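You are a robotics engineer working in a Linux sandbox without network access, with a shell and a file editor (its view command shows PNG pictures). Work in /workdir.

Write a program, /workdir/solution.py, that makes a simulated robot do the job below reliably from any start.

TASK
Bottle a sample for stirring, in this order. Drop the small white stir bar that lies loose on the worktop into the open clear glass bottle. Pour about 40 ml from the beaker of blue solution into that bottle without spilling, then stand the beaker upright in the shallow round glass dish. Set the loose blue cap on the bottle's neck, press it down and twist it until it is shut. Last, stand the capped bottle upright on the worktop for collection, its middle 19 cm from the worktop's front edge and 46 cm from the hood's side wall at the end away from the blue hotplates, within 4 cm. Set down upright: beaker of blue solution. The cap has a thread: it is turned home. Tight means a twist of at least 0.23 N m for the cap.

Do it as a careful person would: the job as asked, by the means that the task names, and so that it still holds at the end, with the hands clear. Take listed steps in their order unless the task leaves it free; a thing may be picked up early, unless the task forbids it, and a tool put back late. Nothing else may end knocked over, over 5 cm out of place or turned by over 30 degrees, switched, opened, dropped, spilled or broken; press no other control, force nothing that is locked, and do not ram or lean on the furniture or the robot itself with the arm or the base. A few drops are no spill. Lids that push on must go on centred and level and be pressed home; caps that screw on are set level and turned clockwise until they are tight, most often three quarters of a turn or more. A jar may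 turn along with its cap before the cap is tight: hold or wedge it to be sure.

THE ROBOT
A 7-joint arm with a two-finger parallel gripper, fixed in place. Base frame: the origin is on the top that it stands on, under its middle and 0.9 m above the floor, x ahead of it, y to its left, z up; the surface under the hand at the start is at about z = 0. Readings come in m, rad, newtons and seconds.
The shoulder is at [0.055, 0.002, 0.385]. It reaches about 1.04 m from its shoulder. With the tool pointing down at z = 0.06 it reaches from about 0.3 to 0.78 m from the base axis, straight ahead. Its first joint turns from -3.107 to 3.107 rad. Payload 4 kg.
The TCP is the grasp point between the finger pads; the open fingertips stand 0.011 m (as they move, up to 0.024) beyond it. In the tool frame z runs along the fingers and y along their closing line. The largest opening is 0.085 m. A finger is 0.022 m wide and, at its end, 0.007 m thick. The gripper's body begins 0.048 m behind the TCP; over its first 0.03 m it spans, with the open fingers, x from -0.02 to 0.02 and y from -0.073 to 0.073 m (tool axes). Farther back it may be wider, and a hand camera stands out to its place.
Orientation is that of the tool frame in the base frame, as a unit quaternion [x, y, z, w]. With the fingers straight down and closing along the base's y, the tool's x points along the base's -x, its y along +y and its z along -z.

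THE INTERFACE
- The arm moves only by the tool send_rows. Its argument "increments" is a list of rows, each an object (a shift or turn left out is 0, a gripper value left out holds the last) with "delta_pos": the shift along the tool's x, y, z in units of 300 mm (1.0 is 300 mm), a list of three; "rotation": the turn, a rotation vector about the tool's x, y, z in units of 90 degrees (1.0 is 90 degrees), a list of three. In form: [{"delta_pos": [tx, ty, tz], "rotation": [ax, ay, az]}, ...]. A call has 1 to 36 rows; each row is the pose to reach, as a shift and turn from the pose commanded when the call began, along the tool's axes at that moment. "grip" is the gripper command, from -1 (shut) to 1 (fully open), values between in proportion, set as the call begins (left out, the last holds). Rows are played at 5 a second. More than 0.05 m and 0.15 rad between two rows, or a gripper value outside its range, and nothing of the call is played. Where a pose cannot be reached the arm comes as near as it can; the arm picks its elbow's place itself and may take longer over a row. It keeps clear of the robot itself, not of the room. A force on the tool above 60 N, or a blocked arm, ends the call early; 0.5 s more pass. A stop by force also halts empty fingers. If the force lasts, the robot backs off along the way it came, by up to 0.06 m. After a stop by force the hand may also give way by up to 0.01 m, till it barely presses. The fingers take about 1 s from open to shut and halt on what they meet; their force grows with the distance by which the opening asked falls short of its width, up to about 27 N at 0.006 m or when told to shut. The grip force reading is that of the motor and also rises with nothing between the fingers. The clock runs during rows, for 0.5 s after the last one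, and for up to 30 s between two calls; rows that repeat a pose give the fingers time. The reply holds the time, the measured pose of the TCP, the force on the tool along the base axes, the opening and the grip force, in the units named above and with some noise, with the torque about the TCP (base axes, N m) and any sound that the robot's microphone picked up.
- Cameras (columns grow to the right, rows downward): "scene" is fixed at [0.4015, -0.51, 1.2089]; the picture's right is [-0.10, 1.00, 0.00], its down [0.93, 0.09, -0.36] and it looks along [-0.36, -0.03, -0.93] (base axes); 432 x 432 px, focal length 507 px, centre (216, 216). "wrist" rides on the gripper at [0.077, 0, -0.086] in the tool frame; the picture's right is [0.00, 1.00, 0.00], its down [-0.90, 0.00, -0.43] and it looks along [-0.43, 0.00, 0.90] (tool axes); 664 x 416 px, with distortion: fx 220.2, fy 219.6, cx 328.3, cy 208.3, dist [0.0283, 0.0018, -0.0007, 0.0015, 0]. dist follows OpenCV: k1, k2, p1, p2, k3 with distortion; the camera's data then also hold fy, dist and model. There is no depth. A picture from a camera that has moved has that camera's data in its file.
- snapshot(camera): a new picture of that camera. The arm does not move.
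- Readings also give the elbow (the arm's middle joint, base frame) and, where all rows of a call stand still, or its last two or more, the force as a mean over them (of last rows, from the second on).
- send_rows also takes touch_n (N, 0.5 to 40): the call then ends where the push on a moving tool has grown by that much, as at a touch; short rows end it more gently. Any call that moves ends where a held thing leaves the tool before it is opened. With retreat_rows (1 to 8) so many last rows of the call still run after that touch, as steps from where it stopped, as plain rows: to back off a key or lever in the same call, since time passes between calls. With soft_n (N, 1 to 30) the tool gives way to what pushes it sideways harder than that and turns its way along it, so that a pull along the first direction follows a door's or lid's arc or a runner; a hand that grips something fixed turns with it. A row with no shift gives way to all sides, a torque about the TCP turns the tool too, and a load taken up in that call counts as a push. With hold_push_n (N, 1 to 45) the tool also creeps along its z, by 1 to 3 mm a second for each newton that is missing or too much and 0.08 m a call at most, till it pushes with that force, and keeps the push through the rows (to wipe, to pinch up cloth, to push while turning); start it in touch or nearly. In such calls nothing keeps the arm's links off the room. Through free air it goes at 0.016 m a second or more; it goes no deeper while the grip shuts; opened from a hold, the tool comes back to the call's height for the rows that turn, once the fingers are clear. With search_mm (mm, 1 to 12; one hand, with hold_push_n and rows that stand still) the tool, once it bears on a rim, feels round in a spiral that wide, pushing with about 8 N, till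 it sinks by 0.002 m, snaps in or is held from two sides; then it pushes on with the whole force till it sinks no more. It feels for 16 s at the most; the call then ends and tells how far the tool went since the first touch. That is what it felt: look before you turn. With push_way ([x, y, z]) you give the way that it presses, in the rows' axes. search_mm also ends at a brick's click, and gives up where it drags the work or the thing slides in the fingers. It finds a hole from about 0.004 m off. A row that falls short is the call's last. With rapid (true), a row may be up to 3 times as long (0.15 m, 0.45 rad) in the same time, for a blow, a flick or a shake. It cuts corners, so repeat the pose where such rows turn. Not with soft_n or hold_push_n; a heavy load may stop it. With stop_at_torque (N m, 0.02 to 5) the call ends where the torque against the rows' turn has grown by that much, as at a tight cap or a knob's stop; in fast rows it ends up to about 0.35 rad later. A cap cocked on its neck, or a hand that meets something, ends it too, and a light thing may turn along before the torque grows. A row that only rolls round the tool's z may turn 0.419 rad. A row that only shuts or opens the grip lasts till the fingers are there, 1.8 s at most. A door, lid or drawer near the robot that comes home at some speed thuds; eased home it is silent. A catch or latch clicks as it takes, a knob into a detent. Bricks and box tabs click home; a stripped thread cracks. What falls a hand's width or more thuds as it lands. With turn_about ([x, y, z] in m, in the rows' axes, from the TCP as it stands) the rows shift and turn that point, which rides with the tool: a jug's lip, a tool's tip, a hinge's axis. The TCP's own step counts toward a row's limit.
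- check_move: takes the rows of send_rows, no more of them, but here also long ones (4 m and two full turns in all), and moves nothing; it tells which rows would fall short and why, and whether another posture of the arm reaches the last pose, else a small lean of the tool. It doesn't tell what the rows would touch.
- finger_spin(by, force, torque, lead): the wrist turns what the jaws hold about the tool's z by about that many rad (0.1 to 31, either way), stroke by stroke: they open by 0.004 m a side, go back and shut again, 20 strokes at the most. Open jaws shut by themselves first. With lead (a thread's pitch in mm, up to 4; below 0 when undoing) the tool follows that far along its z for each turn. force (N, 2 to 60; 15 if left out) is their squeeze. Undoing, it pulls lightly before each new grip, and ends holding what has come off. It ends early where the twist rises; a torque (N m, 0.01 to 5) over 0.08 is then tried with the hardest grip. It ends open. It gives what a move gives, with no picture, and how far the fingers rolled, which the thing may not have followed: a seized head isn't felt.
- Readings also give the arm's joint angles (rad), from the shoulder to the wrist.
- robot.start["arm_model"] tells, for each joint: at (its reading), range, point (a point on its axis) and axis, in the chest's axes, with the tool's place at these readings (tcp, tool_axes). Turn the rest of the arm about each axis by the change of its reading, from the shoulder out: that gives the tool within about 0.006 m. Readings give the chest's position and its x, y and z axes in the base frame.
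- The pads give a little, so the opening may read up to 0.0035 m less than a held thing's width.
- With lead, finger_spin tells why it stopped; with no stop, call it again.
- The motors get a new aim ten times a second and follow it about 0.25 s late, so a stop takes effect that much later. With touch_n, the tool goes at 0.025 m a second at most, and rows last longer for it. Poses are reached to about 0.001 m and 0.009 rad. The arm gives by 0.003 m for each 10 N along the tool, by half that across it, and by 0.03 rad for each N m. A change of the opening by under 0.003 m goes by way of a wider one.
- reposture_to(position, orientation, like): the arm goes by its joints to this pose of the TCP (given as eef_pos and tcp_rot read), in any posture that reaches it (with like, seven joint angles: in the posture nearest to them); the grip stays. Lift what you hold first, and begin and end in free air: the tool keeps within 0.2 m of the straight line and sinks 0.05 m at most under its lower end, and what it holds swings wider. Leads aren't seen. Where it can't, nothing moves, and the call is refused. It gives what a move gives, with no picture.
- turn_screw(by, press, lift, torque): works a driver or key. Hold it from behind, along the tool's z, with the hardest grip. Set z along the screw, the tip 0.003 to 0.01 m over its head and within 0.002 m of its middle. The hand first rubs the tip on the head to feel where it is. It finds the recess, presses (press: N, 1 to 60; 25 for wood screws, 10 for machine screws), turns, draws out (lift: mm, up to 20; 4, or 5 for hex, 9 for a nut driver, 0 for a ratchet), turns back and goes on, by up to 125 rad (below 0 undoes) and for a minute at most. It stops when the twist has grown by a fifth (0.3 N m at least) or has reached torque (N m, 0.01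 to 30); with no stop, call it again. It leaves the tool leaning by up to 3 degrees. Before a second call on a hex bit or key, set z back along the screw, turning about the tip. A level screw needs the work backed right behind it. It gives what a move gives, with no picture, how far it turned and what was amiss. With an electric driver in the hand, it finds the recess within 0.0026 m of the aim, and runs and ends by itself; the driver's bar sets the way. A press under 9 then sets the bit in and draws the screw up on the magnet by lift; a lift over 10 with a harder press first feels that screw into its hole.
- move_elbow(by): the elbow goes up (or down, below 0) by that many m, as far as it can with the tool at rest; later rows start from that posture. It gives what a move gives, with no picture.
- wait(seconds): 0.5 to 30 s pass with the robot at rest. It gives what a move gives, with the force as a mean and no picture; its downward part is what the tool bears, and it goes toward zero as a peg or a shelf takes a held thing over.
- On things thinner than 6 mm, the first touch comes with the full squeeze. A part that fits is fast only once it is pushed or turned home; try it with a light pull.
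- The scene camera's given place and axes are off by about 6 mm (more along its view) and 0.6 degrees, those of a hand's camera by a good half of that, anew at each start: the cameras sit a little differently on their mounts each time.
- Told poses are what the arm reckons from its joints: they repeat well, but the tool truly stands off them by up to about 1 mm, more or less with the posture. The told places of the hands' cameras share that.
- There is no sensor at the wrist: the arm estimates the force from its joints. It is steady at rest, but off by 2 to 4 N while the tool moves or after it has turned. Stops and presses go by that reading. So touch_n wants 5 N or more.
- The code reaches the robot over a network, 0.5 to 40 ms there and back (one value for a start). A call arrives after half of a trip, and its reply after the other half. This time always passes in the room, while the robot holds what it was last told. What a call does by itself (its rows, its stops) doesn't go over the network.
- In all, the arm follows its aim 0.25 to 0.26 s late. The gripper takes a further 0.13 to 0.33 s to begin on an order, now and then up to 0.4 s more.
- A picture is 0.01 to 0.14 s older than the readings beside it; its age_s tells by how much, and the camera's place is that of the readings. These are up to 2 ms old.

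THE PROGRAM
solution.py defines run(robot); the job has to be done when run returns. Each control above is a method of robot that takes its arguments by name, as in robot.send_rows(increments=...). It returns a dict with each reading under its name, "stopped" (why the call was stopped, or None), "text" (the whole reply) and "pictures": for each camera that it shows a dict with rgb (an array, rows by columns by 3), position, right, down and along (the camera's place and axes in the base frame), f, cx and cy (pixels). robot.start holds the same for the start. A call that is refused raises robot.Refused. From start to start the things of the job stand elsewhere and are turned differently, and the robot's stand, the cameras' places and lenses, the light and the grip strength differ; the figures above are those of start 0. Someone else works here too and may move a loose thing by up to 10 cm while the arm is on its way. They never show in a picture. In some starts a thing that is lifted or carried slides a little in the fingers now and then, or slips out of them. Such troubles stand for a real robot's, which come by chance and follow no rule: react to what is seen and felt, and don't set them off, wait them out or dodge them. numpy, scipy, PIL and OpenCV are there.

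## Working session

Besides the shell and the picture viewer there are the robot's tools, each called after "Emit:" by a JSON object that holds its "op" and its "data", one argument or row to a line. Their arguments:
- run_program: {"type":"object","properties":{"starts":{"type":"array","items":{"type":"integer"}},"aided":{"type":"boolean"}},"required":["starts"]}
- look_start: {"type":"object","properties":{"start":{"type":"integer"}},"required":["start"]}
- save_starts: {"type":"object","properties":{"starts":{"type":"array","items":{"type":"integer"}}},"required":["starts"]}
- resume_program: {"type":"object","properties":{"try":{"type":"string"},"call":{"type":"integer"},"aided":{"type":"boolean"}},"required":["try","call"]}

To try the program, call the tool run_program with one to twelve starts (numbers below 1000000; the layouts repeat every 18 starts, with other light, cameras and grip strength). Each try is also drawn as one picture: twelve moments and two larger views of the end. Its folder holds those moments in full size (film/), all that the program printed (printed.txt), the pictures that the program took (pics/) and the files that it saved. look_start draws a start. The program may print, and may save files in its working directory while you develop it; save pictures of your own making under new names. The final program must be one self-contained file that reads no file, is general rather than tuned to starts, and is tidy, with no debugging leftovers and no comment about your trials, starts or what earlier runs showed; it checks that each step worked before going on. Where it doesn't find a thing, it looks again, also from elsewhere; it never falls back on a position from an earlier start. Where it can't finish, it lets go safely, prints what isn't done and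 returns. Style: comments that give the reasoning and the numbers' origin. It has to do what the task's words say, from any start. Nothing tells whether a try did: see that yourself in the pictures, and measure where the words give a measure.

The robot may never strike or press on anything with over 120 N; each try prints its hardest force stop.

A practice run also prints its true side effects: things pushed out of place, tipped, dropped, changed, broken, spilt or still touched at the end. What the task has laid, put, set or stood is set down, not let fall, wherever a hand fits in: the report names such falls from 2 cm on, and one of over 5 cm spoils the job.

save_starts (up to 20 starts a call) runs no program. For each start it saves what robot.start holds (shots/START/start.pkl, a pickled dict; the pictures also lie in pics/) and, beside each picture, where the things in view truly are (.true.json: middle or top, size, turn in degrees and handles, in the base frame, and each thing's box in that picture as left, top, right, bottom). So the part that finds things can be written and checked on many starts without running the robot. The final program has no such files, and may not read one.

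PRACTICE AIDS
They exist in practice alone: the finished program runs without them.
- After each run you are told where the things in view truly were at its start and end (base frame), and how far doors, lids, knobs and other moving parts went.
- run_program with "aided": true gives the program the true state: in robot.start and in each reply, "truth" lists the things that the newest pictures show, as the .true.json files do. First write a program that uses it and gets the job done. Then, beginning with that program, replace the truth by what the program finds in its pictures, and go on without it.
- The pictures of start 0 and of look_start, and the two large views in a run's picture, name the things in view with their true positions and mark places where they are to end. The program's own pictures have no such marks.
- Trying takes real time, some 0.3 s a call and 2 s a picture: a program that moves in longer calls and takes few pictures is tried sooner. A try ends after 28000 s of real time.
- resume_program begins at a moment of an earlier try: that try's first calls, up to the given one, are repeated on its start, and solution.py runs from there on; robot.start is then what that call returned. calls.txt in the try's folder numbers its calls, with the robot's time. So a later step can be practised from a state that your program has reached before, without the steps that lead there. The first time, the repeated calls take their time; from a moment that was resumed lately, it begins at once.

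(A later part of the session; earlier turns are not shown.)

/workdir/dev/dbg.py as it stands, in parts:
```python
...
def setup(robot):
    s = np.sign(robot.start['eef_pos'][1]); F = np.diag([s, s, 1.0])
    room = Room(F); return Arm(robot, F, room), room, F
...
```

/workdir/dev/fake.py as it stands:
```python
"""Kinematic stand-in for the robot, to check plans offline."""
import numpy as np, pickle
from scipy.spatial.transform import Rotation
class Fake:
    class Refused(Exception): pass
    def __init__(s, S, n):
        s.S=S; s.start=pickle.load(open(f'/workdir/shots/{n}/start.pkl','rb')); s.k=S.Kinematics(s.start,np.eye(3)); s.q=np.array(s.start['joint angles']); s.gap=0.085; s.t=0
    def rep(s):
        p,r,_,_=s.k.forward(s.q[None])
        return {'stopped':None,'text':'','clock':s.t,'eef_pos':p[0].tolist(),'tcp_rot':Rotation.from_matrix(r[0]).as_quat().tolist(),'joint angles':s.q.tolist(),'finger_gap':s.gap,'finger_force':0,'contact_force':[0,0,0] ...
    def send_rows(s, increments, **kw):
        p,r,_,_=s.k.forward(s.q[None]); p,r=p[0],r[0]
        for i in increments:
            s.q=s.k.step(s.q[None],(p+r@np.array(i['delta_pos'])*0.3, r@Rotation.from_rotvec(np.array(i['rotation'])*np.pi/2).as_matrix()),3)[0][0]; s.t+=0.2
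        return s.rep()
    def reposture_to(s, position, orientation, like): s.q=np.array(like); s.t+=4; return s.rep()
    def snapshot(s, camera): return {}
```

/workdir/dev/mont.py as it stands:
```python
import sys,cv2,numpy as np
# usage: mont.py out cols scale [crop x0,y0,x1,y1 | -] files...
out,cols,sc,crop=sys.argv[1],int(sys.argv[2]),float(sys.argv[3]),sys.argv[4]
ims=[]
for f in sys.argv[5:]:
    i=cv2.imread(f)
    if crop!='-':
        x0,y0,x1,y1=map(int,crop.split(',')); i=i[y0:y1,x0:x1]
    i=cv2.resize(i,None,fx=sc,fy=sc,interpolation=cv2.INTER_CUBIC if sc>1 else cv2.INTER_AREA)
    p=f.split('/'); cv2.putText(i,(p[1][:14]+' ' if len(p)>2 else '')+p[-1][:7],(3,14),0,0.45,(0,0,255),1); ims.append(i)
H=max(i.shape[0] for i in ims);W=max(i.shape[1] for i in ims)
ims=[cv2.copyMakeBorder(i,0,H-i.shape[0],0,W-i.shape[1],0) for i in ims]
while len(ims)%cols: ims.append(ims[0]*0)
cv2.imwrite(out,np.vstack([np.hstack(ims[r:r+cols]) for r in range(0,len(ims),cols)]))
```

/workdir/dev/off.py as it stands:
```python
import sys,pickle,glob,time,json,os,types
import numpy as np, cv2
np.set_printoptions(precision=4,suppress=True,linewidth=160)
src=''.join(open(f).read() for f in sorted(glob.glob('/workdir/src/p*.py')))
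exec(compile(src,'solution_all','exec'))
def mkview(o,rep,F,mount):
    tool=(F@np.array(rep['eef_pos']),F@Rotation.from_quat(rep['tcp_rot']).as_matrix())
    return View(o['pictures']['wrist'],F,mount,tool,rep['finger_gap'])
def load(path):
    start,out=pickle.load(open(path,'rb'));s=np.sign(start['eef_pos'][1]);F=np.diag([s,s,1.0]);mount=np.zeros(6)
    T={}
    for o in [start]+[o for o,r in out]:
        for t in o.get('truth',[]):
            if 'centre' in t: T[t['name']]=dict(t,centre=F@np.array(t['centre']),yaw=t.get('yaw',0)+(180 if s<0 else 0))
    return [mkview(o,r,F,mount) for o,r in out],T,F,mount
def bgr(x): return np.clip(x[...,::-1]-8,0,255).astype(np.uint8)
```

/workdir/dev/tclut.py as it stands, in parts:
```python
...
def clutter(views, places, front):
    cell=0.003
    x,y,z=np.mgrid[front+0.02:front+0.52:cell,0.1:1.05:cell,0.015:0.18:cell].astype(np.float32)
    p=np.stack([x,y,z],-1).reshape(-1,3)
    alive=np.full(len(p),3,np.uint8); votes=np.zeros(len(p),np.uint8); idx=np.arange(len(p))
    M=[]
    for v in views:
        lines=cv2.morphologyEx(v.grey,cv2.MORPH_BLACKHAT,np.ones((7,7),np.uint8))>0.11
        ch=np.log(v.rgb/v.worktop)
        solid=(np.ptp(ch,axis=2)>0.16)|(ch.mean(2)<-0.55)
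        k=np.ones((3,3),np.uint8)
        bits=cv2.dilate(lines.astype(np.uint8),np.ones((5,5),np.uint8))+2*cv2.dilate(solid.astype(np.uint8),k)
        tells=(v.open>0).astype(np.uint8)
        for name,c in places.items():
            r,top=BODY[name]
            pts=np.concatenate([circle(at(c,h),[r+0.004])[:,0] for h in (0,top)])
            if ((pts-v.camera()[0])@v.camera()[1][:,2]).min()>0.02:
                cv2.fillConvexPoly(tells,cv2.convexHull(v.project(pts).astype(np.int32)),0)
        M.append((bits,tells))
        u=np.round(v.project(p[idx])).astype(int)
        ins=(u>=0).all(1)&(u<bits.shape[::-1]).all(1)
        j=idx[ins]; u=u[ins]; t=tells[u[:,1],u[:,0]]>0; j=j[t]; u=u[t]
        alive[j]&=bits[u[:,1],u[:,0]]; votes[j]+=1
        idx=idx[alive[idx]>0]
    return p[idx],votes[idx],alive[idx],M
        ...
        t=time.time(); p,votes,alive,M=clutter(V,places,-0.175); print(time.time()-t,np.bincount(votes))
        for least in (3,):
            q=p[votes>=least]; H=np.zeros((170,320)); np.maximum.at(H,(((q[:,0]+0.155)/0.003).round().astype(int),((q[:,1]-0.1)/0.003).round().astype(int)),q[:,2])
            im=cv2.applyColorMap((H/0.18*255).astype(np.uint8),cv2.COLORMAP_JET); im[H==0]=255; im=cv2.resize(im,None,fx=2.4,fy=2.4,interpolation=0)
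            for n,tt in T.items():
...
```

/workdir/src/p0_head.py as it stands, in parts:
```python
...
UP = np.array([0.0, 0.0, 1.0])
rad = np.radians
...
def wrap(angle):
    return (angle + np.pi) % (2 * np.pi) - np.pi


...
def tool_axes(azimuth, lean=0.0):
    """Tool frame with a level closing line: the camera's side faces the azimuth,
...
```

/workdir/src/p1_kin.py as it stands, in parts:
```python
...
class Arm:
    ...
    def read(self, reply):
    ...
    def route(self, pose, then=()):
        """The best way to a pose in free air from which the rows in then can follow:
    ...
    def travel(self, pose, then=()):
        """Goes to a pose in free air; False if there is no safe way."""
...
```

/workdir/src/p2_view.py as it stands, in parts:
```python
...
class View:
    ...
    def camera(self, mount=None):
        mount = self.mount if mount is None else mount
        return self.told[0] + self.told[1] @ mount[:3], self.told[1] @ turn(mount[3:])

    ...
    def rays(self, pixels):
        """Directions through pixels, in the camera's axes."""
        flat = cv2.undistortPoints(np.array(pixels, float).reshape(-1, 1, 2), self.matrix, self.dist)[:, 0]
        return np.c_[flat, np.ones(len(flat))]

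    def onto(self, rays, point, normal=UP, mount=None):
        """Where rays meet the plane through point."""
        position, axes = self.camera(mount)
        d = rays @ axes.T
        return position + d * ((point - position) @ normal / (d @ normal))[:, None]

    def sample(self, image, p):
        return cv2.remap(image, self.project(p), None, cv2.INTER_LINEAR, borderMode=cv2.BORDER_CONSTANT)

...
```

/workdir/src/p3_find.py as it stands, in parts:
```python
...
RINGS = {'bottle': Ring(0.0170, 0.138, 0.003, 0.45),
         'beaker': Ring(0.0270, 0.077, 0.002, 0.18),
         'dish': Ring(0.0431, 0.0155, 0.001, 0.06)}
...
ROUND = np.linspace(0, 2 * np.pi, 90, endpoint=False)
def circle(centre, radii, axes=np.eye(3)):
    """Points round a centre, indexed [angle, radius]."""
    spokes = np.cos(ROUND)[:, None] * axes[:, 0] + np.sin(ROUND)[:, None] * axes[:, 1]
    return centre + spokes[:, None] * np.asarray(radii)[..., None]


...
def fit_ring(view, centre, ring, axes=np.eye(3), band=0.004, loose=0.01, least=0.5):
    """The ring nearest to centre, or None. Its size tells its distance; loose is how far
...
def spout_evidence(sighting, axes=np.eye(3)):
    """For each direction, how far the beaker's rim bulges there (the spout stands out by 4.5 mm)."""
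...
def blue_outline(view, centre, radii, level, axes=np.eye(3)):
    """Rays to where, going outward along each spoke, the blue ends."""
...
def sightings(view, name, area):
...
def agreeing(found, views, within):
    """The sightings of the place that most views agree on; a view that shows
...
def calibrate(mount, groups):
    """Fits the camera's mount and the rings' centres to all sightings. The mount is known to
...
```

View /workdir/view/a.png

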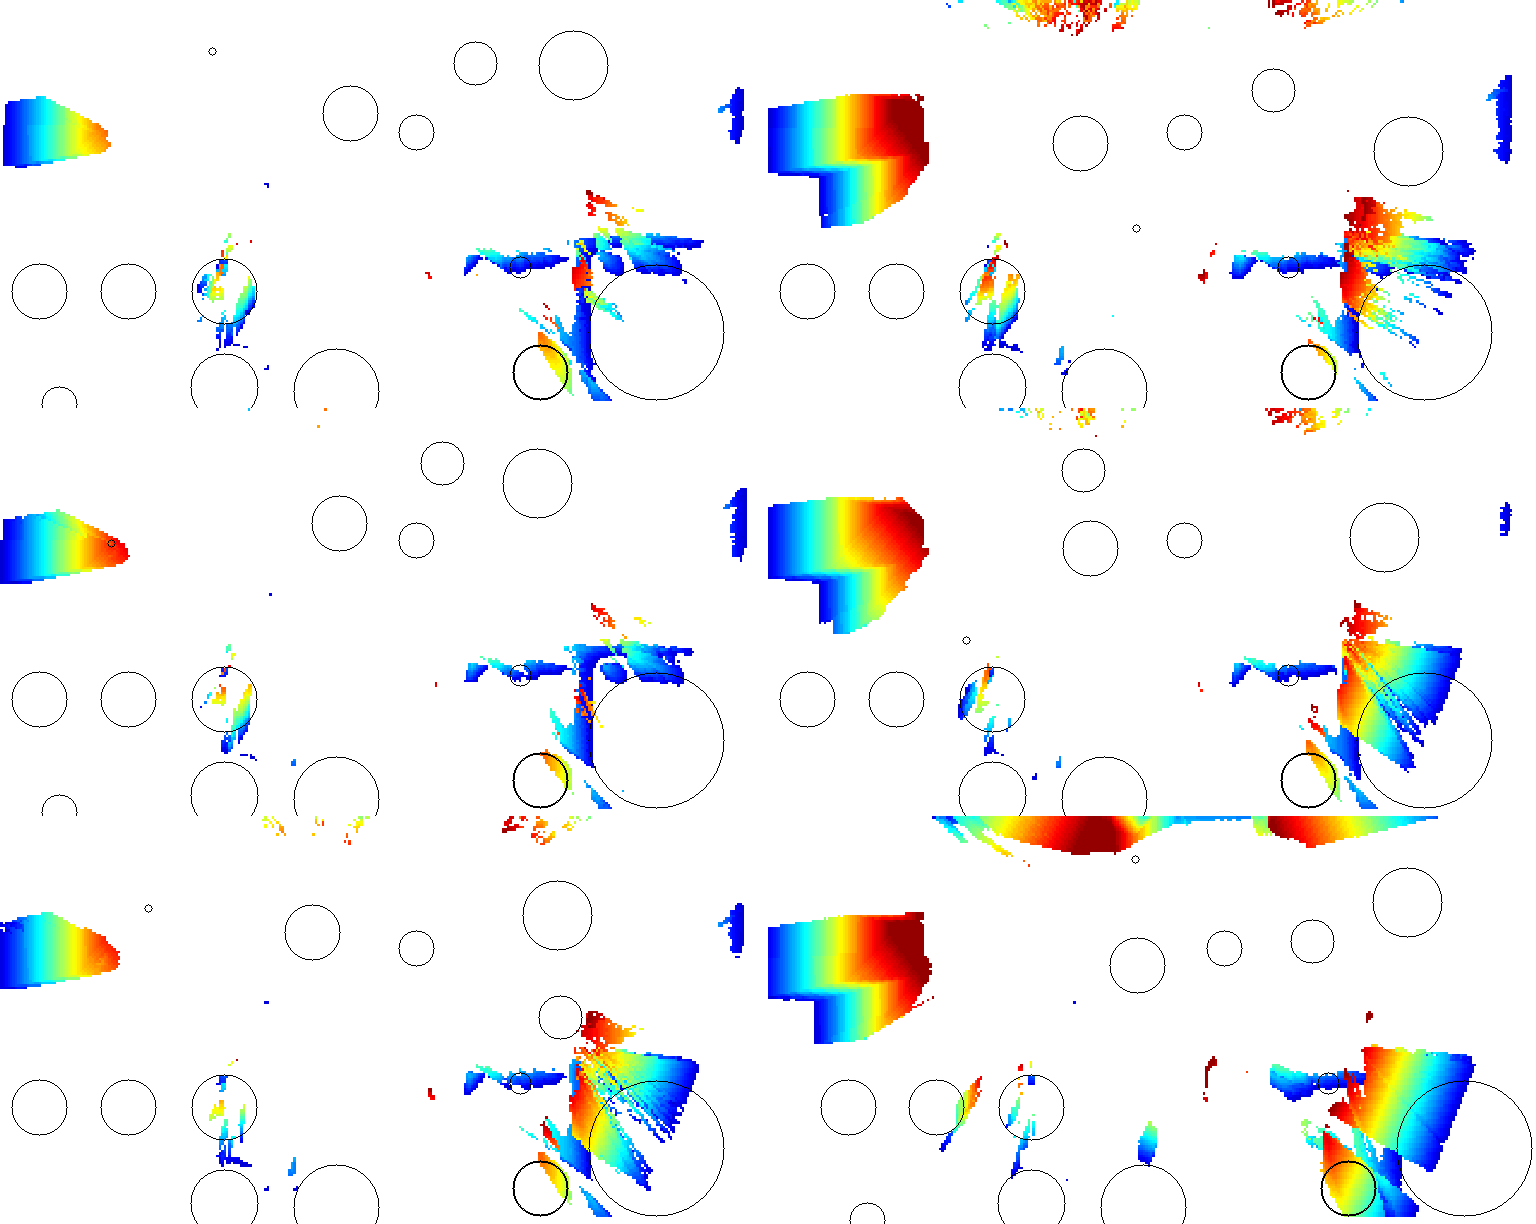

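```bash
cd /workdir && cat > dev/e4.py <<'E'
def view_pose(cam, az, lean):
    R = tool_axes(rad(az), rad(lean)); return np.array(cam)-R@[0.077,0,-0.086], R
VIEWS = [((0.0,0.42,0.35),90,15),((0.13,0.36,0.36),20,20),((-0.06,0.52,0.34),30,20),((0.16,0.58,0.36),40,20),((0.0,0.72,0.34),70,25),((0.03,0.8,0.33),100,40),((0.2,0.76,0.35),90,35),((0.24,0.66,0.37),130,30),((0.1,0.62,0.33),150,30),((0.28,0.48,0.38),170,25),((0.28,0.3,0.38),180,25),((0.1,0.42,0.33),180,25)]
def run(robot):
    a, room, F = setup(robot)
    room.things={'all':[(np.array([0.05,0.6]),0.6,0.15)]}
    out=[]
    for v in VIEWS:
        pose=view_pose(*v); t=time.time(); r=a.route(pose); print('%.3f/%d'%(r[0], len(r[1])), end=' ')
        if a.travel(pose):
            o=robot.snapshot(camera='wrist'); out.append((o, a.reply))
    print()
    pickle.dump((robot.start,out),open('survey.pkl','wb'))
E
cat > dev/t2.py <<'E'
exec(open('/workdir/dev/off.py').read())
exec(open('/workdir/dev/dbg.py').read()); exec(open('/workdir/dev/e4.py').read())
import sys; sys.path.insert(0,'/workdir/dev')
from fake import Fake
S=types.SimpleNamespace(**globals())
os.chdir('/tmp')
for n in (0,1,5,6,7,11,15): print(n,end=': '); run(Fake(S,n))
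E
time python3 dev/t2.py
```

```text
0: 0.021/1 0.030/1 0.030/1 0.056/0 0.050/0 0.034/0 0.038/0 0.050/0 0.037/0 0.009/0 0.001/1 0.022/0 
1: 0.030/1 0.030/1 0.030/1 0.047/0 0.050/0 0.034/0 0.038/0 0.040/0 0.037/0 0.004/1 0.001/1 0.030/1 
5: 0.021/1 0.030/1 0.035/0 0.056/0 0.050/0 0.034/0 0.038/0 0.043/0 0.037/0 0.009/0 0.001/2 0.010/0 
6: 0.030/1 0.030/1 0.030/1 0.047/0 0.050/0 0.034/0 0.038/0 0.040/0 0.037/0 0.004/1 0.001/1 0.030/1 
7: 0.030/1 0.030/1 0.030/1 0.047/0 0.050/0 0.034/0 0.038/0 0.040/0 0.037/0 0.004/1 0.001/1 0.030/1 
11: 0.021/1 0.030/1 0.035/0 0.056/0 0.050/0 0.034/0 0.038/0 0.043/0 0.037/0 0.009/0 0.001/2 0.010/0 
15: 0.021/1 0.030/1 0.035/0 0.056/0 0.050/0 0.034/0 0.038/0 0.043/0 0.037/0 0.009/0 0.001/2 0.010/0 
real	0m54.474s
user	0m44.793s
sys	0m4.224s
```

```bash
cd /workdir && sed -i 's/((0.28,0.48,0.38),170,25),((0.28,0.3,0.38),180,25)/((0.25,0.48,0.38),165,15),((0.23,0.3,0.38),160,12)/' dev/e4.py && sed -i 's/for n in (0,1,5,6,7,11,15)/for n in (0,6)/' dev/t2.py && python3 dev/t2.py && cat src/p*.py dev/dbg.py dev/e4.py > solution.py
```

```text
0: 0.021/1 0.030/1 0.030/1 0.056/0 0.050/0 0.034/0 0.038/0 0.050/0 0.037/0 0.031/0 0.030/1 0.040/0 
6: 0.030/1 0.030/1 0.030/1 0.047/0 0.050/0 0.034/0 0.038/0 0.040/0 0.037/0 0.030/1 0.044/0 0.034/0 
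```

Emit:
{"op": "run_program", "data": {
  "starts": [3,1,17,16,4,9],
  "aided": true
}}

```text
start 3: the program ran to its end; ended at 38 s after 28 calls; force stops 0; side effects: none; picture: runs/017_start3/film.png
truly, at the start (base frame, m): long stir bar middle [0.136, 0.348, 0.005], turned -163.0 degrees; sample bottle middle [0.021, 0.503, 0.068], turned -109.0 degrees; beaker of blue solution middle [-0.077, 0.494, 0.038], turned 111.0 degrees; glass dish middle [0.007, 0.87, 0.007], turned 126.0 degrees; hood worktop front top [0.015, 0.41, 0.0], turned -90.0 degrees; conical flask middle [0.21, 0.38, 0.073], turned -90.0 degrees; lab beaker middle [0.21, 0.26, 0.048], turned -50.0 degrees
truly, at the end (base frame, m): long stir bar middle [0.136, 0.348, 0.005], turned -163.0 degrees; sample bottle middle [0.021, 0.503, 0.068], turned -109.0 degrees; beaker of blue solution middle [-0.077, 0.494, 0.038], turned 111.0 degrees; glass dish middle [0.007, 0.87, 0.007], turned 126.0 degrees; hood worktop front top [0.015, 0.41, 0.0], turned -90.0 degrees; conical flask middle [0.21, 0.38, 0.073], turned -90.0 degrees; lab beaker middle [0.21, 0.26, 0.048], turned -50.0 degrees; small funnel middle [0.33, 0.38, 0.048], turned -90.0 degrees; cork ring middle [0.335, 0.52, 0.015], turned -90.0 degrees; cap middle [0.01, 0.62, 0.013], turned -90.0 degrees; beaker of water middle [0.21, 0.15, 0.048], turned -90.0 degrees; test tube middle [0.458, 0.408, 0.079], turned 107.0 degrees; sponge middle [0.325, 0.635, 0.016]; test tube middle [0.458, 0.468, 0.079], turned 119.0 degrees; test tube middle [0.454, 0.499, 0.079], turned 158.0 degrees; digital probe thermometer middle [0.402, 0.261, 0.007], turned -90.0 degrees
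truly, parts that move: water valve turns from 0 (shut) to 180 (open) degrees: 0 at the start, 0 to 0 on the way, 0 at the end; digital scale tare button slides from 0 (shut) to 2 (open) mm: -0 at the start, -0 to -0 on the way, -0 at the end; hood fan switch turns from -11 (shut) to 11 (open) degrees: 11 at the start, 11 to 11 on the way, 11 at the end; hood light switch turns from -11 (shut) to 11 (open) degrees: 11 at the start, 11 to 11 on the way, 11 at the end; dial turns from 0 (shut) to 355 (open) degrees: 0 at the start, 0 to 0 on the way, 0 at the end
0.021/1 0.030/1 0.030/1 0.048/0 0.050/0 0.034/0 0.038/0 0.040/0 0.037/0 0.030/1 0.048/0 0.040/0

start 1: the program ran to its end; ended at 40 s after 28 calls; force stops 0; side effects: none; picture: runs/017_start1/film.png
truly, at the start (base frame, m): long stir bar middle [-0.082, 0.492, 0.005], turned -10.0 degrees; sample bottle middle [-0.009, 0.526, 0.068], turned -105.0 degrees; beaker of blue solution middle [0.111, 0.511, 0.038], turned -162.0 degrees; glass dish middle [0.031, 0.893, 0.007], turned -13.0 degrees; hood worktop front top [0.015, 0.41, 0.0], turned -90.0 degrees; measuring cylinder middle [0.47, 0.27, 0.125], turned -90.0 degrees; test tube middle [0.458, 0.408, 0.079], turned 107.0 degrees; test tube middle [0.488, 0.378, 0.079], turned 144.0 degrees; test tube middle [0.458, 0.468, 0.079], turned 119.0 degrees; test tube middle [0.49, 0.438, 0.079], turned 108.0 degrees; conical flask middle [0.21, 0.38, 0.073], turned -90.0 degrees; test tube middle [0.454, 0.499, 0.079], turned 158.0 degrees; small funnel middle [0.33, 0.38, 0.048], turned -90.0 degrees; lab beaker middle [0.21, 0.26, 0.048], turned -50.0 degrees; test tube middle [0.49, 0.499, 0.079], turned 120.0 degrees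; test tube middle [0.454, 0.529, 0.079], turned 158.0 degrees
truly, at the end (base frame, m): long stir bar middle [-0.082, 0.492, 0.005], turned -10.0 degrees; sample bottle middle [-0.009, 0.526, 0.068], turned -105.0 degrees; beaker of blue solution middle [0.111, 0.511, 0.038], turned -162.0 degrees; glass dish middle [0.031, 0.893, 0.007], turned -13.0 degrees; hood worktop front top [0.015, 0.41, 0.0], turned -90.0 degrees; conical flask middle [0.21, 0.38, 0.073], turned -90.0 degrees; lab beaker middle [0.21, 0.26, 0.048], turned -50.0 degrees; small funnel middle [0.33, 0.38, 0.048], turned -90.0 degrees; cork ring middle [0.335, 0.52, 0.015], turned -90.0 degrees; cap middle [0.01, 0.62, 0.013], turned -90.0 degrees; beaker of water middle [0.21, 0.15, 0.048], turned -90.0 degrees; test tube middle [0.458, 0.408, 0.079], turned 107.0 degrees; sponge middle [0.325, 0.635, 0.016]; test tube middle [0.458, 0.468, 0.079], turned 119.0 degrees; digital probe thermometer middle [0.402, 0.261, 0.007], turned -90.0 degrees; test tube middle [0.454, 0.529, 0.079], turned 158.0 degrees
truly, parts that move: water valve turns from 0 (shut) to 180 (open) degrees: 0 at the start, 0 to 0 on the way, 0 at the end; digital scale tare button slides from 0 (shut) to 2 (open) mm: -0 at the start, -0 to -0 on the way, -0 at the end; hood fan switch turns from -11 (shut) to 11 (open) degrees: 11 at the start, 11 to 11 on the way, 11 at the end; hood light switch turns from -11 (shut) to 11 (open) degrees: 11 at the start, 11 to 11 on the way, 11 at the end; dial turns from 0 (shut) to 355 (open) degrees: 0 at the start, 0 to 0 on the way, 0 at the end
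0.030/1 0.030/1 0.030/1 0.049/0 0.050/0 0.034/0 0.038/0 0.040/0 0.037/0 0.030/1 0.048/0 0.039/0

start 17: the program ran to its end; ended at 38 s after 28 calls; force stops 0; side effects: none; picture: runs/017_start17/film.png
truly, at the start (base frame, m): long stir bar middle [0.036, 0.258, 0.005], turned 157.0 degrees; sample bottle middle [0.018, 0.548, 0.068], turned -179.0 degrees; beaker of blue solution middle [0.116, 0.58, 0.038], turned -82.0 degrees; glass dish middle [0.003, 0.735, 0.007], turned 39.0 degrees; hood worktop front top [0.015, 0.41, 0.0], turned -90.0 degrees; conical flask middle [0.21, 0.38, 0.073], turned -90.0 degrees; lab beaker middle [0.21, 0.26, 0.048], turned -50.0 degrees
truly, at the end (base frame, m): long stir bar middle [0.036, 0.258, 0.005], turned 157.0 degrees; sample bottle middle [0.018, 0.548, 0.068], turned -179.0 degrees; beaker of blue solution middle [0.116, 0.58, 0.038], turned -82.0 degrees; glass dish middle [0.003, 0.735, 0.007], turned 39.0 degrees; hood worktop front top [0.015, 0.41, 0.0], turned -90.0 degrees; conical flask middle [0.21, 0.38, 0.073], turned -90.0 degrees; lab beaker middle [0.21, 0.26, 0.048], turned -50.0 degrees; small funnel middle [0.33, 0.38, 0.048], turned -90.0 degrees; cork ring middle [0.335, 0.52, 0.015], turned -90.0 degrees; cap middle [0.01, 0.62, 0.013], turned -90.0 degrees; beaker of water middle [0.21, 0.15, 0.048], turned -90.0 degrees; test tube middle [0.458, 0.408, 0.079], turned 107.0 degrees; sponge middle [0.325, 0.635, 0.016]; test tube middle [0.458, 0.468, 0.079], turned 119.0 degrees; test tube middle [0.454, 0.499, 0.079], turned 158.0 degrees; digital probe thermometer middle [0.402, 0.261, 0.007], turned -90.0 degrees
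truly, parts that move: water valve turns from 0 (shut) to 180 (open) degrees: 0 at the start, 0 to 0 on the way, 0 at the end; digital scale tare button slides from 0 (shut) to 2 (open) mm: -0 at the start, -0 to -0 on the way, -0 at the end; hood fan switch turns from -11 (shut) to 11 (open) degrees: 11 at the start, 11 to 11 on the way, 11 at the end; dial turns from 0 (shut) to 355 (open) degrees: 0 at the start, 0 to 0 on the way, 0 at the end
0.030/1 0.030/1 0.030/1 0.050/0 0.050/0 0.034/0 0.038/0 0.039/0 0.037/0 0.030/1 0.049/0 0.040/0

start 16: the program ran to its end; ended at 39 s after 28 calls; force stops 0; side effects: none; picture: runs/017_start16/film.png
truly, at the start (base frame, m): long stir bar middle [0.041, 0.433, 0.005], turned -88.0 degrees; sample bottle middle [0.017, 0.561, 0.068], turned -170.0 degrees; beaker of blue solution middle [0.134, 0.595, 0.038], turned -40.0 degrees; glass dish middle [-0.002, 0.838, 0.007], turned 29.0 degrees; hood worktop front top [0.015, 0.46, 0.0], turned -90.0 degrees; conical flask middle [0.21, 0.43, 0.073], turned -90.0 degrees; lab beaker middle [0.21, 0.31, 0.048], turned -50.0 degrees; small funnel middle [0.33, 0.43, 0.048], turned -90.0 degrees; test tube middle [0.458, 0.458, 0.079], turned 107.0 degrees; beaker of water middle [0.21, 0.2, 0.048], turned -90.0 degrees; test tube middle [0.458, 0.518, 0.079], turned 119.0 degrees; measuring cylinder middle [0.47, 0.32, 0.125], turned -90.0 degrees; test tube middle [0.454, 0.549, 0.079], turned 158.0 degrees; cork ring middle [0.335, 0.57, 0.015], turned -90.0 degrees; test tube middle [0.488, 0.428, 0.079], turned 144.0 degrees; test tube middle [0.454, 0.579, 0.079], turned 158.0 degrees
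truly, at the end (base frame, m): long stir bar middle [0.041, 0.433, 0.005], turned -88.0 degrees; sample bottle middle [0.017, 0.561, 0.068], turned -170.0 degrees; beaker of blue solution middle [0.134, 0.595, 0.038], turned -40.0 degrees; glass dish middle [-0.002, 0.838, 0.007], turned 29.0 degrees; hood worktop front top [0.015, 0.46, 0.0], turned -90.0 degrees; conical flask middle [0.21, 0.43, 0.073], turned -90.0 degrees; lab beaker middle [0.21, 0.31, 0.048], turned -50.0 degrees; small funnel middle [0.33, 0.43, 0.048], turned -90.0 degrees; beaker of water middle [0.21, 0.2, 0.048], turned -90.0 degrees; cork ring middle [0.335, 0.57, 0.015], turned -90.0 degrees; cap middle [0.01, 0.67, 0.013], turned -90.0 degrees; digital probe thermometer middle [0.402, 0.311, 0.007], turned -90.0 degrees; test tube middle [0.458, 0.458, 0.079], turned 107.0 degrees; kitchen tongs middle [0.35, 0.224, 0.015], turned -90.0 degrees; test tube middle [0.458, 0.518, 0.079], turned 119.0 degrees; test tube middle [0.454, 0.549, 0.079], turned 158.0 degrees
truly, parts that move: water valve turns from 0 (shut) to 180 (open) degrees: 0 at the start, 0 to 0 on the way, 0 at the end; digital scale tare button slides from 0 (shut) to 2 (open) mm: -0 at the start, -0 to -0 on the way, -0 at the end; hood fan switch turns from -11 (shut) to 11 (open) degrees: 11 at the start, 11 to 11 on the way, 11 at the end
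0.030/1 0.030/1 0.030/1 0.047/0 0.050/0 0.034/0 0.038/0 0.040/0 0.037/0 0.030/1 0.049/0 0.040/0

start 4: the program ran to its end; ended at 37 s after 28 calls; force stops 0; side effects: none; picture: runs/017_start4/film.png
truly, at the start (base frame, m): long stir bar middle [-0.01, 0.355, 0.005], turned -154.0 degrees; sample bottle middle [0.022, 0.483, 0.068], turned 29.0 degrees; beaker of blue solution middle [0.055, 0.814, 0.038], turned -81.0 degrees; glass dish middle [-0.061, 0.796, 0.007], turned 148.0 degrees; hood worktop front top [0.015, 0.41, 0.0], turned -90.0 degrees
truly, at the end (base frame, m): long stir bar middle [-0.01, 0.355, 0.005], turned -154.0 degrees; sample bottle middle [0.022, 0.483, 0.068], turned 29.0 degrees; beaker of blue solution middle [0.055, 0.814, 0.038], turned -81.0 degrees; glass dish middle [-0.061, 0.796, 0.007], turned 148.0 degrees; hood worktop front top [0.015, 0.41, 0.0], turned -90.0 degrees; conical flask middle [0.21, 0.38, 0.073], turned -90.0 degrees; lab beaker middle [0.21, 0.26, 0.048], turned -50.0 degrees; small funnel middle [0.33, 0.38, 0.048], turned -90.0 degrees; cork ring middle [0.335, 0.52, 0.015], turned -90.0 degrees; cap middle [0.01, 0.62, 0.013], turned -90.0 degrees; beaker of water middle [0.21, 0.15, 0.048], turned -90.0 degrees; sponge middle [0.325, 0.635, 0.016]; test tube middle [0.458, 0.468, 0.079], turned 119.0 degrees; test tube middle [0.454, 0.499, 0.079], turned 158.0 degrees; digital probe thermometer middle [0.402, 0.261, 0.007], turned -90.0 degrees; test tube middle [0.454, 0.529, 0.079], turned 158.0 degrees
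truly, parts that move: water valve turns from 0 (shut) to 180 (open) degrees: 0 at the start, 0 to 0 on the way, 0 at the end; digital scale tare button slides from 0 (shut) to 2 (open) mm: -0 at the start, -0 to -0 on the way, -0 at the end; hood fan switch turns from -11 (shut) to 11 (open) degrees: 11 at the start, 11 to 11 on the way, 11 at the end; hood light switch turns from -11 (shut) to 11 (open) degrees: 11 at the start, 11 to 11 on the way, 11 at the end; dial turns from 0 (shut) to 355 (open) degrees: 0 at the start, 0 to 0 on the way, 0 at the end
0.021/1 0.030/1 0.030/1 0.049/0 0.050/0 0.034/0 0.038/0 0.040/0 0.037/0 0.030/1 0.049/0 0.040/0

start 9: the program ran to its end; ended at 39 s after 28 calls; force stops 0; side effects: none; picture: runs/017_start9/film.png
truly, at the start (base frame, m): long stir bar middle [-0.042, 0.43, 0.005], turned 139.0 degrees; sample bottle middle [0.004, 0.521, 0.068], turned -77.0 degrees; beaker of blue solution middle [0.101, 0.506, 0.038], turned -7.0 degrees; glass dish middle [0.038, 0.781, 0.007], turned 53.0 degrees; hood worktop front top [0.015, 0.41, 0.0], turned -90.0 degrees; conical flask middle [0.21, 0.38, 0.073], turned -90.0 degrees; small funnel middle [0.33, 0.38, 0.048], turned -90.0 degrees; lab beaker middle [0.21, 0.26, 0.048], turned -50.0 degrees; test tube middle [0.458, 0.408, 0.079], turned 107.0 degrees; test tube middle [0.458, 0.469, 0.079], turned 119.0 degrees; test tube middle [0.454, 0.499, 0.079], turned 158.0 degrees; measuring cylinder middle [0.47, 0.27, 0.125], turned -90.0 degrees; test tube middle [0.488, 0.378, 0.079], turned 144.0 degrees; test tube middle [0.49, 0.438, 0.079], turned 108.0 degrees; test tube middle [0.454, 0.529, 0.079], turned 158.0 degrees; bottle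 cap middle [0.45, 0.615, 0.127], turned -104.0 degrees
truly, at the end (base frame, m): long stir bar middle [-0.042, 0.43, 0.005], turned 139.0 degrees; sample bottle middle [0.004, 0.521, 0.068], turned -77.0 degrees; beaker of blue solution middle [0.101, 0.506, 0.038], turned -7.0 degrees; glass dish middle [0.038, 0.781, 0.007], turned 53.0 degrees; hood worktop front top [0.015, 0.41, 0.0], turned -90.0 degrees; conical flask middle [0.21, 0.38, 0.073], turned -90.0 degrees; lab beaker middle [0.21, 0.26, 0.048], turned -50.0 degrees; small funnel middle [0.33, 0.38, 0.048], turned -90.0 degrees; cork ring middle [0.335, 0.52, 0.015], turned -90.0 degrees; cap middle [0.01, 0.62, 0.013], turned -90.0 degrees; beaker of water middle [0.21, 0.15, 0.048], turned -90.0 degrees; test tube middle [0.458, 0.408, 0.079], turned 107.0 degrees; sponge middle [0.325, 0.635, 0.016]; digital probe thermometer middle [0.402, 0.261, 0.007], turned -90.0 degrees; teaspoon middle [0.18, 0.75, 0.007], turned -85.0 degrees; test tube middle [0.488, 0.378, 0.079], turned 144.0 degrees
truly, parts that move: water valve turns from 0 (shut) to 180 (open) degrees: 0 at the start, 0 to 0 on the way, 0 at the end; digital scale tare button slides from 0 (shut) to 2 (open) mm: -0 at the start, -0 to -0 on the way, -0 at the end; hood fan switch turns from -11 (shut) to 11 (open) degrees: 11 at the start, 11 to 11 on the way, 11 at the end; dial turns from 0 (shut) to 355 (open) degrees: 0 at the start, 0 to 0 on the way, 0 at the end
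0.030/1 0.030/1 0.030/1 0.047/0 0.050/0 0.034/0 0.038/0 0.040/0 0.037/0 0.030/1 0.049/0 0.040/0
```

```bash
cd /workdir && sed -i 's/    cell=0.003$/    cell=0.004/; s/np.mgrid\[front+0.02:front+0.52:cell,0.1:1.05:cell,0.015:0.18:cell\]/np.mgrid[front+0.3:front+0.52:cell,0.1:1.05:cell,0.015:0.165:cell]/' dev/tclut.py && sed -i "s|H=np.zeros((170,320)); np.maximum.at(H,(((q\[:,0\]+0.155)/0.003).round().astype(int),((q\[:,1\]-0.1)/0.003).round().astype(int)),q\[:,2\])|H=np.zeros((128,240)); np.maximum.at(H,(((q[:,0]+0.155)/0.004).round().astype(int),((q[:,1]-0.1)/0.004).round().astype(int)),q[:,2])|; s|fx=2.4,fy=2.4|fx=3.2,fy=3.2|; s/for least in (3,)/for least in (0,)/" dev/tclut.py && python3 dev/tclut.py runs/017_start*/survey.pkl
```

```text
1.8167409896850586 [ 2085  2914  7644  8760 10270  5992  5753  3063   295    83]
0.9363932609558105 [4793 3976 9260 6753 7668 9649 7971 3029  323   17]
1.1835427284240723 [ 2520  2769  8995 10846  9501  6726  5748  4461   479   153]
1.1863067150115967 [1741 4609 8133 7399 8142 6616 4860 2462  206   32]
0.937572717666626 [ 350 2594 9022 9280 8511 5788 5265 4247  385  114]
1.2211530208587646 [1674 4088 8977 7973 8324 6522 5449 2962  297   76]
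```

View /workdir/view/a.png

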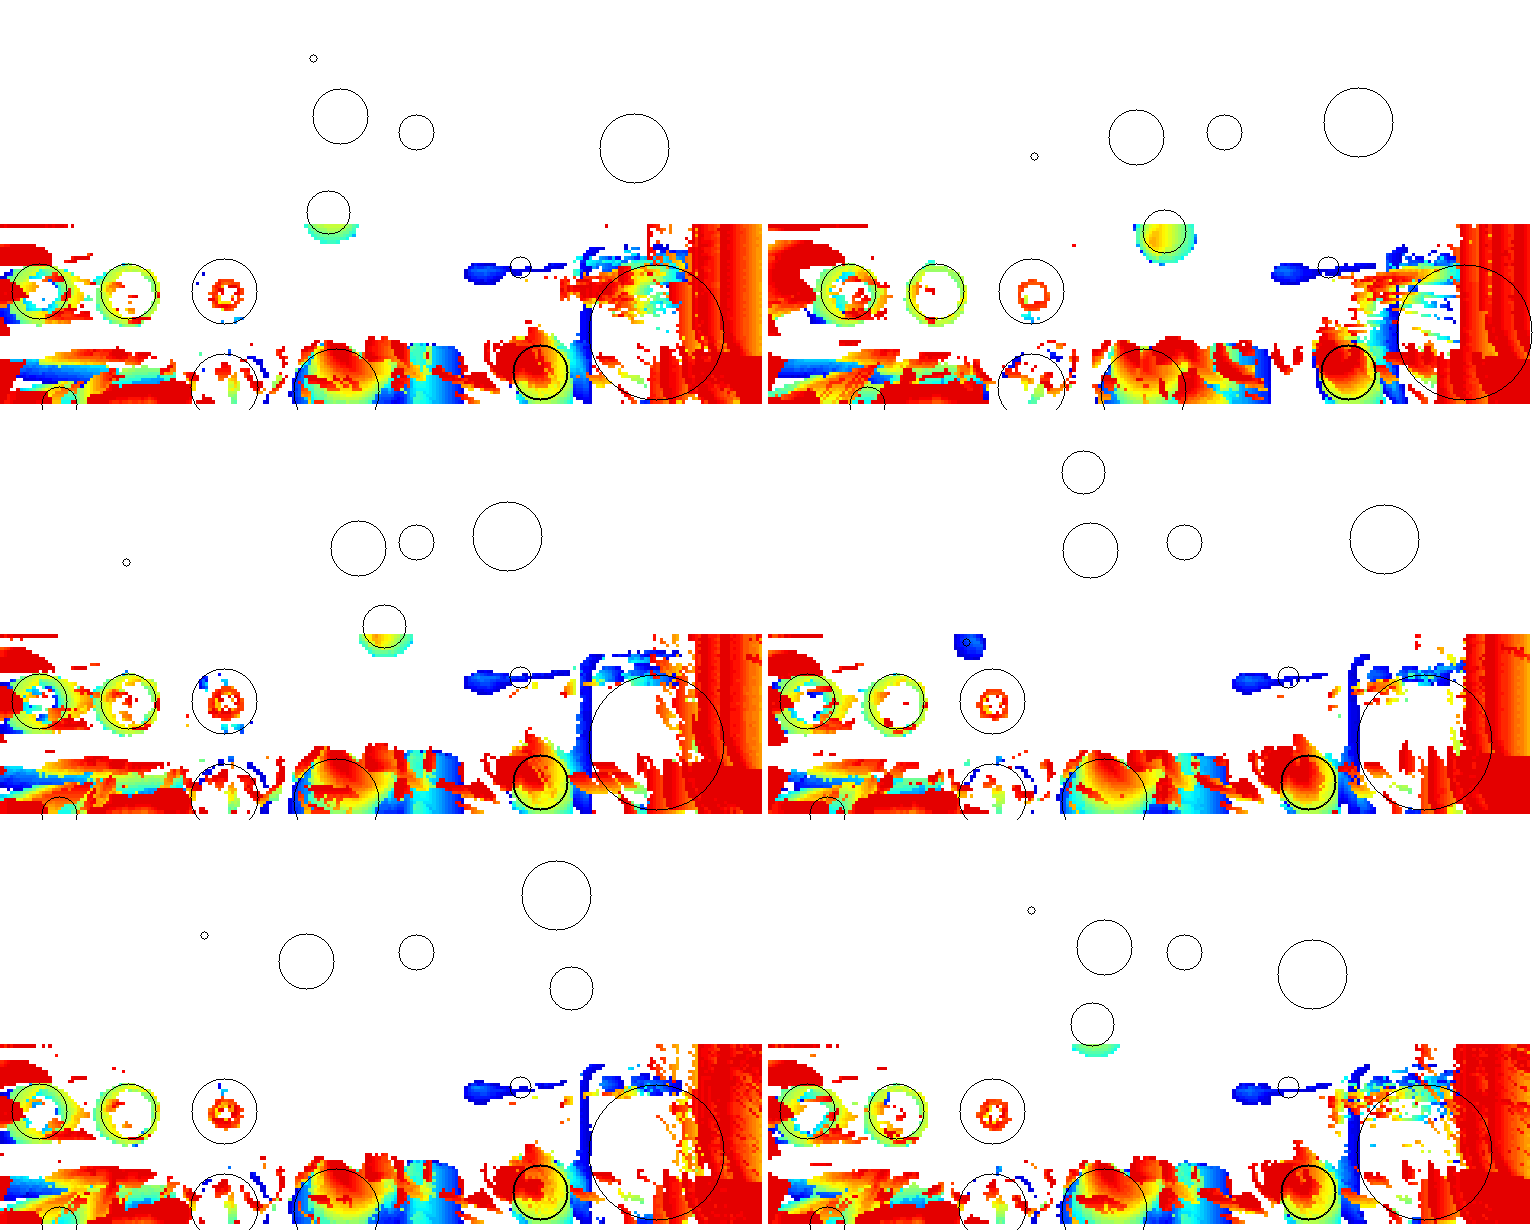

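```bash
cd /workdir && python3 dev/mont.py view/a.png 2 1.2 - $(ls runs/017_start17/pics/*wrist.png | sed -n '3p;4p;12p;13p')
```

```text
(no output)
```

View /workdir/view/a.png

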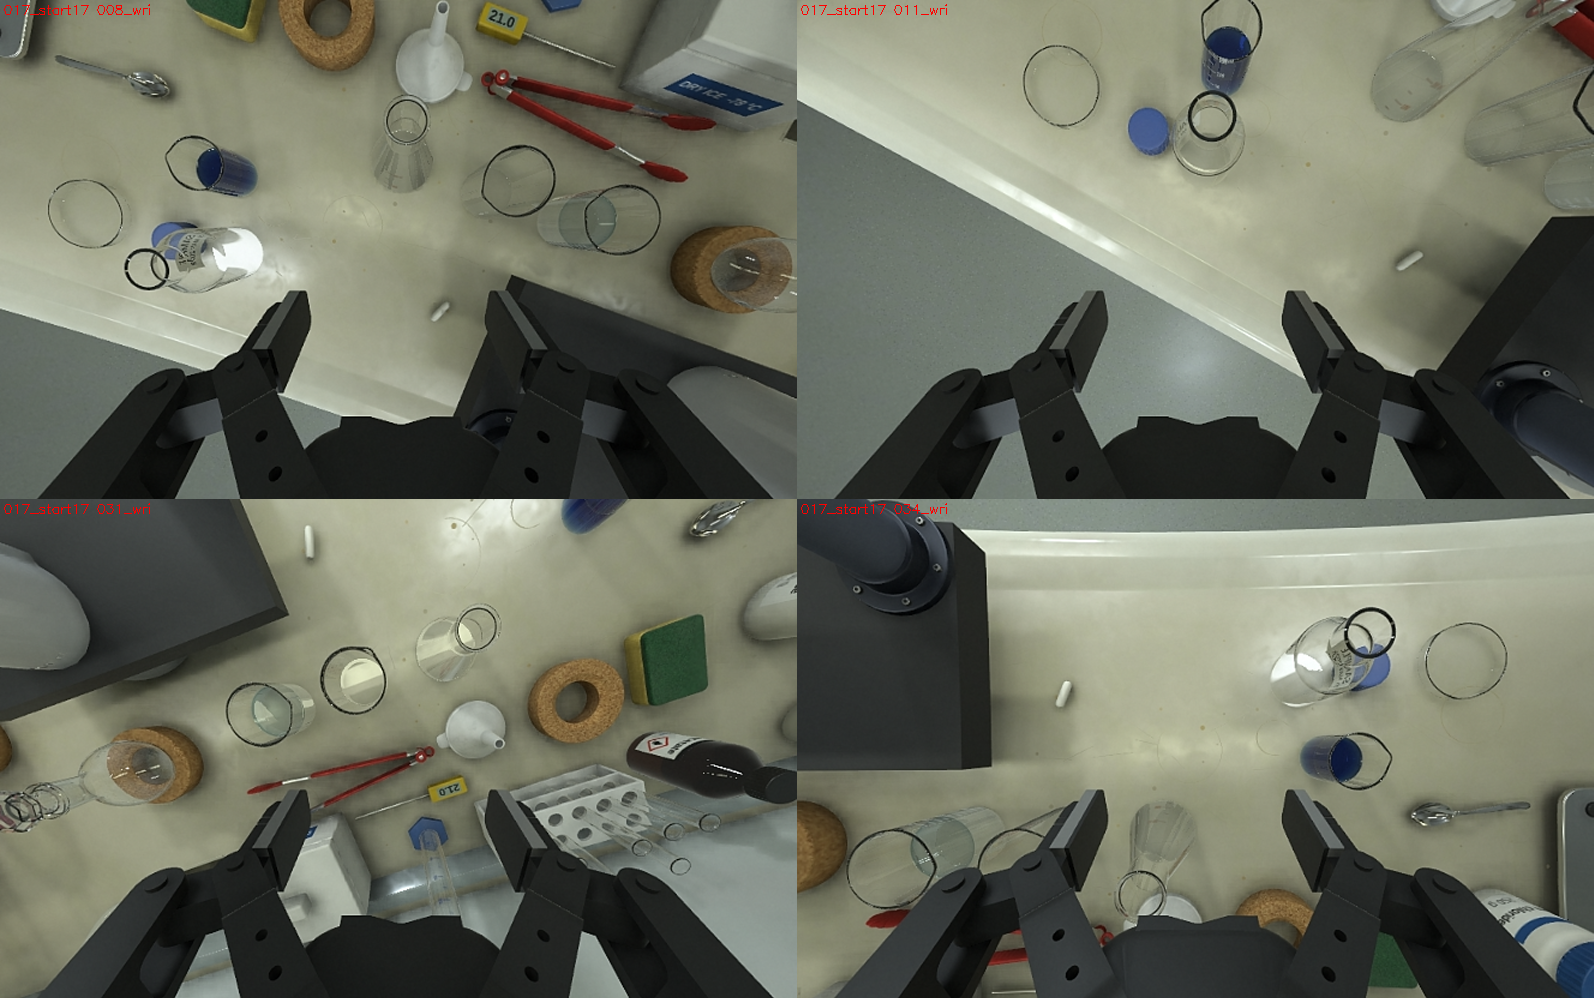

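View /workdir/runs/017_start17/film.png

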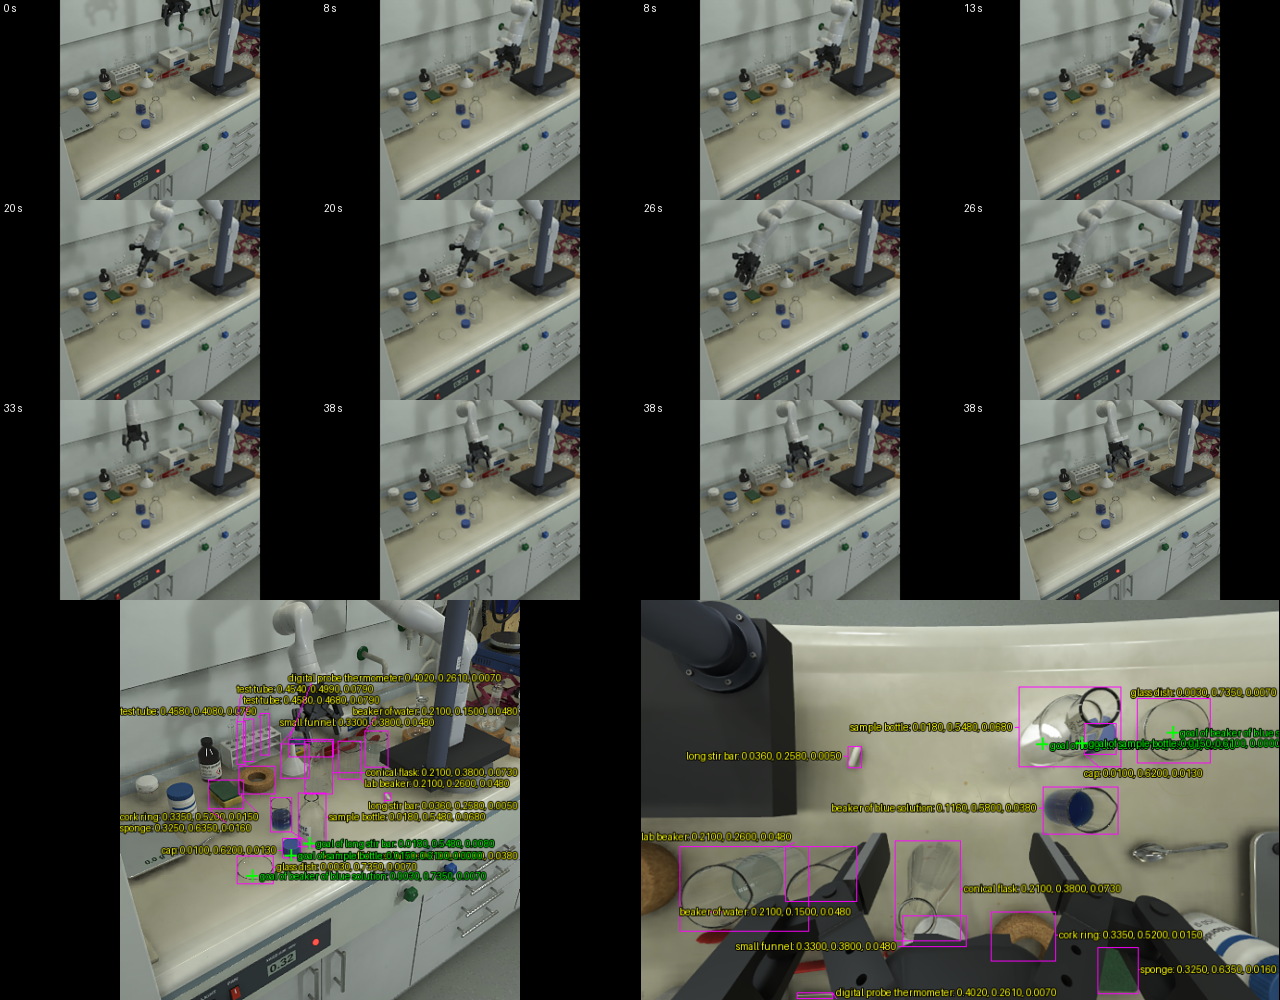

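```bash
cd /workdir && cat > dev/t3.py <<'E'
exec(open('/workdir/dev/off.py').read())
V,T,F,m=load('runs/017_start17/survey.pkl')
area=(-0.15,0.27,0.15,1.04); groups=[(n,agreeing([s for v in V for s in sightings(v,n,area)],V,0.012)) for n in RINGS]; calibrate(m,groups)
def tri(obs):
    A=np.zeros((3,3));b=np.zeros(3)
    for i,u in obs:
        p,R=V[i].camera(); d=R@V[i].rays([np.array(u)/1.2])[0]; d/=np.linalg.norm(d); P=np.eye(3)-np.outer(d,d); A+=P;b+=P@p
    return np.linalg.solve(A,b)
print(tri([(10,(288,116)),(11,(194,267)),(1,(513,277)),(2,(755,218))]))
print(tri([(10,(277,107)),(11,(165,271))]))
p=V[11].onto(V[11].rays([np.array([188,54])/1.2]),UP*0.07); print(p); print(V[11].onto(V[11].rays([np.array([155,25])/1.2]),UP*0.1))
E
python3 dev/t3.py
```

```text
[0.1196 0.2143 0.0692]
[0.1211 0.2175 0.1042]
[[-0.0884  0.2166  0.07  ]]
[[-0.0904  0.2129  0.1   ]]
```

```bash
cd /workdir && cat > dev/t4.py <<'E'
exec(open('/workdir/dev/off.py').read())
INNER=0.0244
def surface(view, guess, lv):
    centre=guess
    for _ in range(2):
        spokes=circle(centre,np.arange(0.005,0.034,0.0003)); 
        inside=np.median(view.sample(view.blue,circle(centre,[0.018])))
        rays=blue_outline(view,centre,np.arange(0.012,0.032,0.0003),lv if lv>0 else -lv*inside)
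        f=optimize.least_squares(lambda c:(np.linalg.norm(view.onto(rays,c)-c,axis=1)-INNER)/0.0004,centre,loss='cauchy',x_scale=0.001); centre=f.x
    return centre,len(rays),(np.abs(f.fun)<2).mean(),inside
F=np.eye(3)
for run,tags in (('016_start6',['hand0','hand1','hand2','hand3','w0','w1','w2','w3']),('006_start6',['grip','lift','over','back']),('015_start6',['back'])):
  for tag in tags:
    _,o,rep=pickle.load(open(f'runs/{run}/s_{tag}.pkl','rb')); v=mkview(o,rep,F,np.zeros(6))
    g=v.tool[0]+UP*0.032
    rim=fit_ring(v,g,RINGS['beaker'],band=0.005,least=0.3)
    out=[]
    for lv in (0.2,0.3,-0.4):
        c,n,fr,ins=surface(v,g-UP*0.04,lv); out.append('%.1f'%((rim.centre[2]-c[2])*1000))
    d=rim.centre-c; ax=v.tool[1][:,1]; h=np.cross(ax,UP)
    e=spout_evidence(rim); az=np.arctan2(v.tool[1][1,0],v.tool[1][0,0])
    print(tag,'rim',((rim.centre-v.tool[0])@np.array([h,ax,UP]).T*1000).round(1),round(rim.score,2),len(rim.rays),'depth',out,n,round(fr,2),round(ins,2),'tilt',np.degrees([d@h/d[2],d@ax/d[2]]).round(1),'spout',np.degrees(wrap(ROUND[e.argmax()]-az)).round(),(e.max()*1000).round(1))
# ungula model
def held(tilt, r=INNER, depth=0.073, lip=0.0):
    x=np.linspace(-r,r,400); hgt=np.clip(depth-(r+lip-x)*np.tan(tilt),0,None); return (2*np.sqrt(r*r-x*x)*hgt).sum()*(x[1]-x[0])*1e6
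for lip in (0,0.002,0.004,0.006): print(lip,[round(held(rad(t),lip=lip),1) for t in (50,53,64,71,77)])
E
python3 dev/t4.py
```

```text
Traceback (most recent call last):
  File "/workdir/dev/t4.py", line 19, in <module>
    c,n,fr,ins=surface(v,g-UP*0.04,lv); out.append('%.1f'%((rim.centre[2]-c[2])*1000))
                                                            ^^^^^^^^^^
AttributeError: 'NoneType' object has no attribute 'centre'
```

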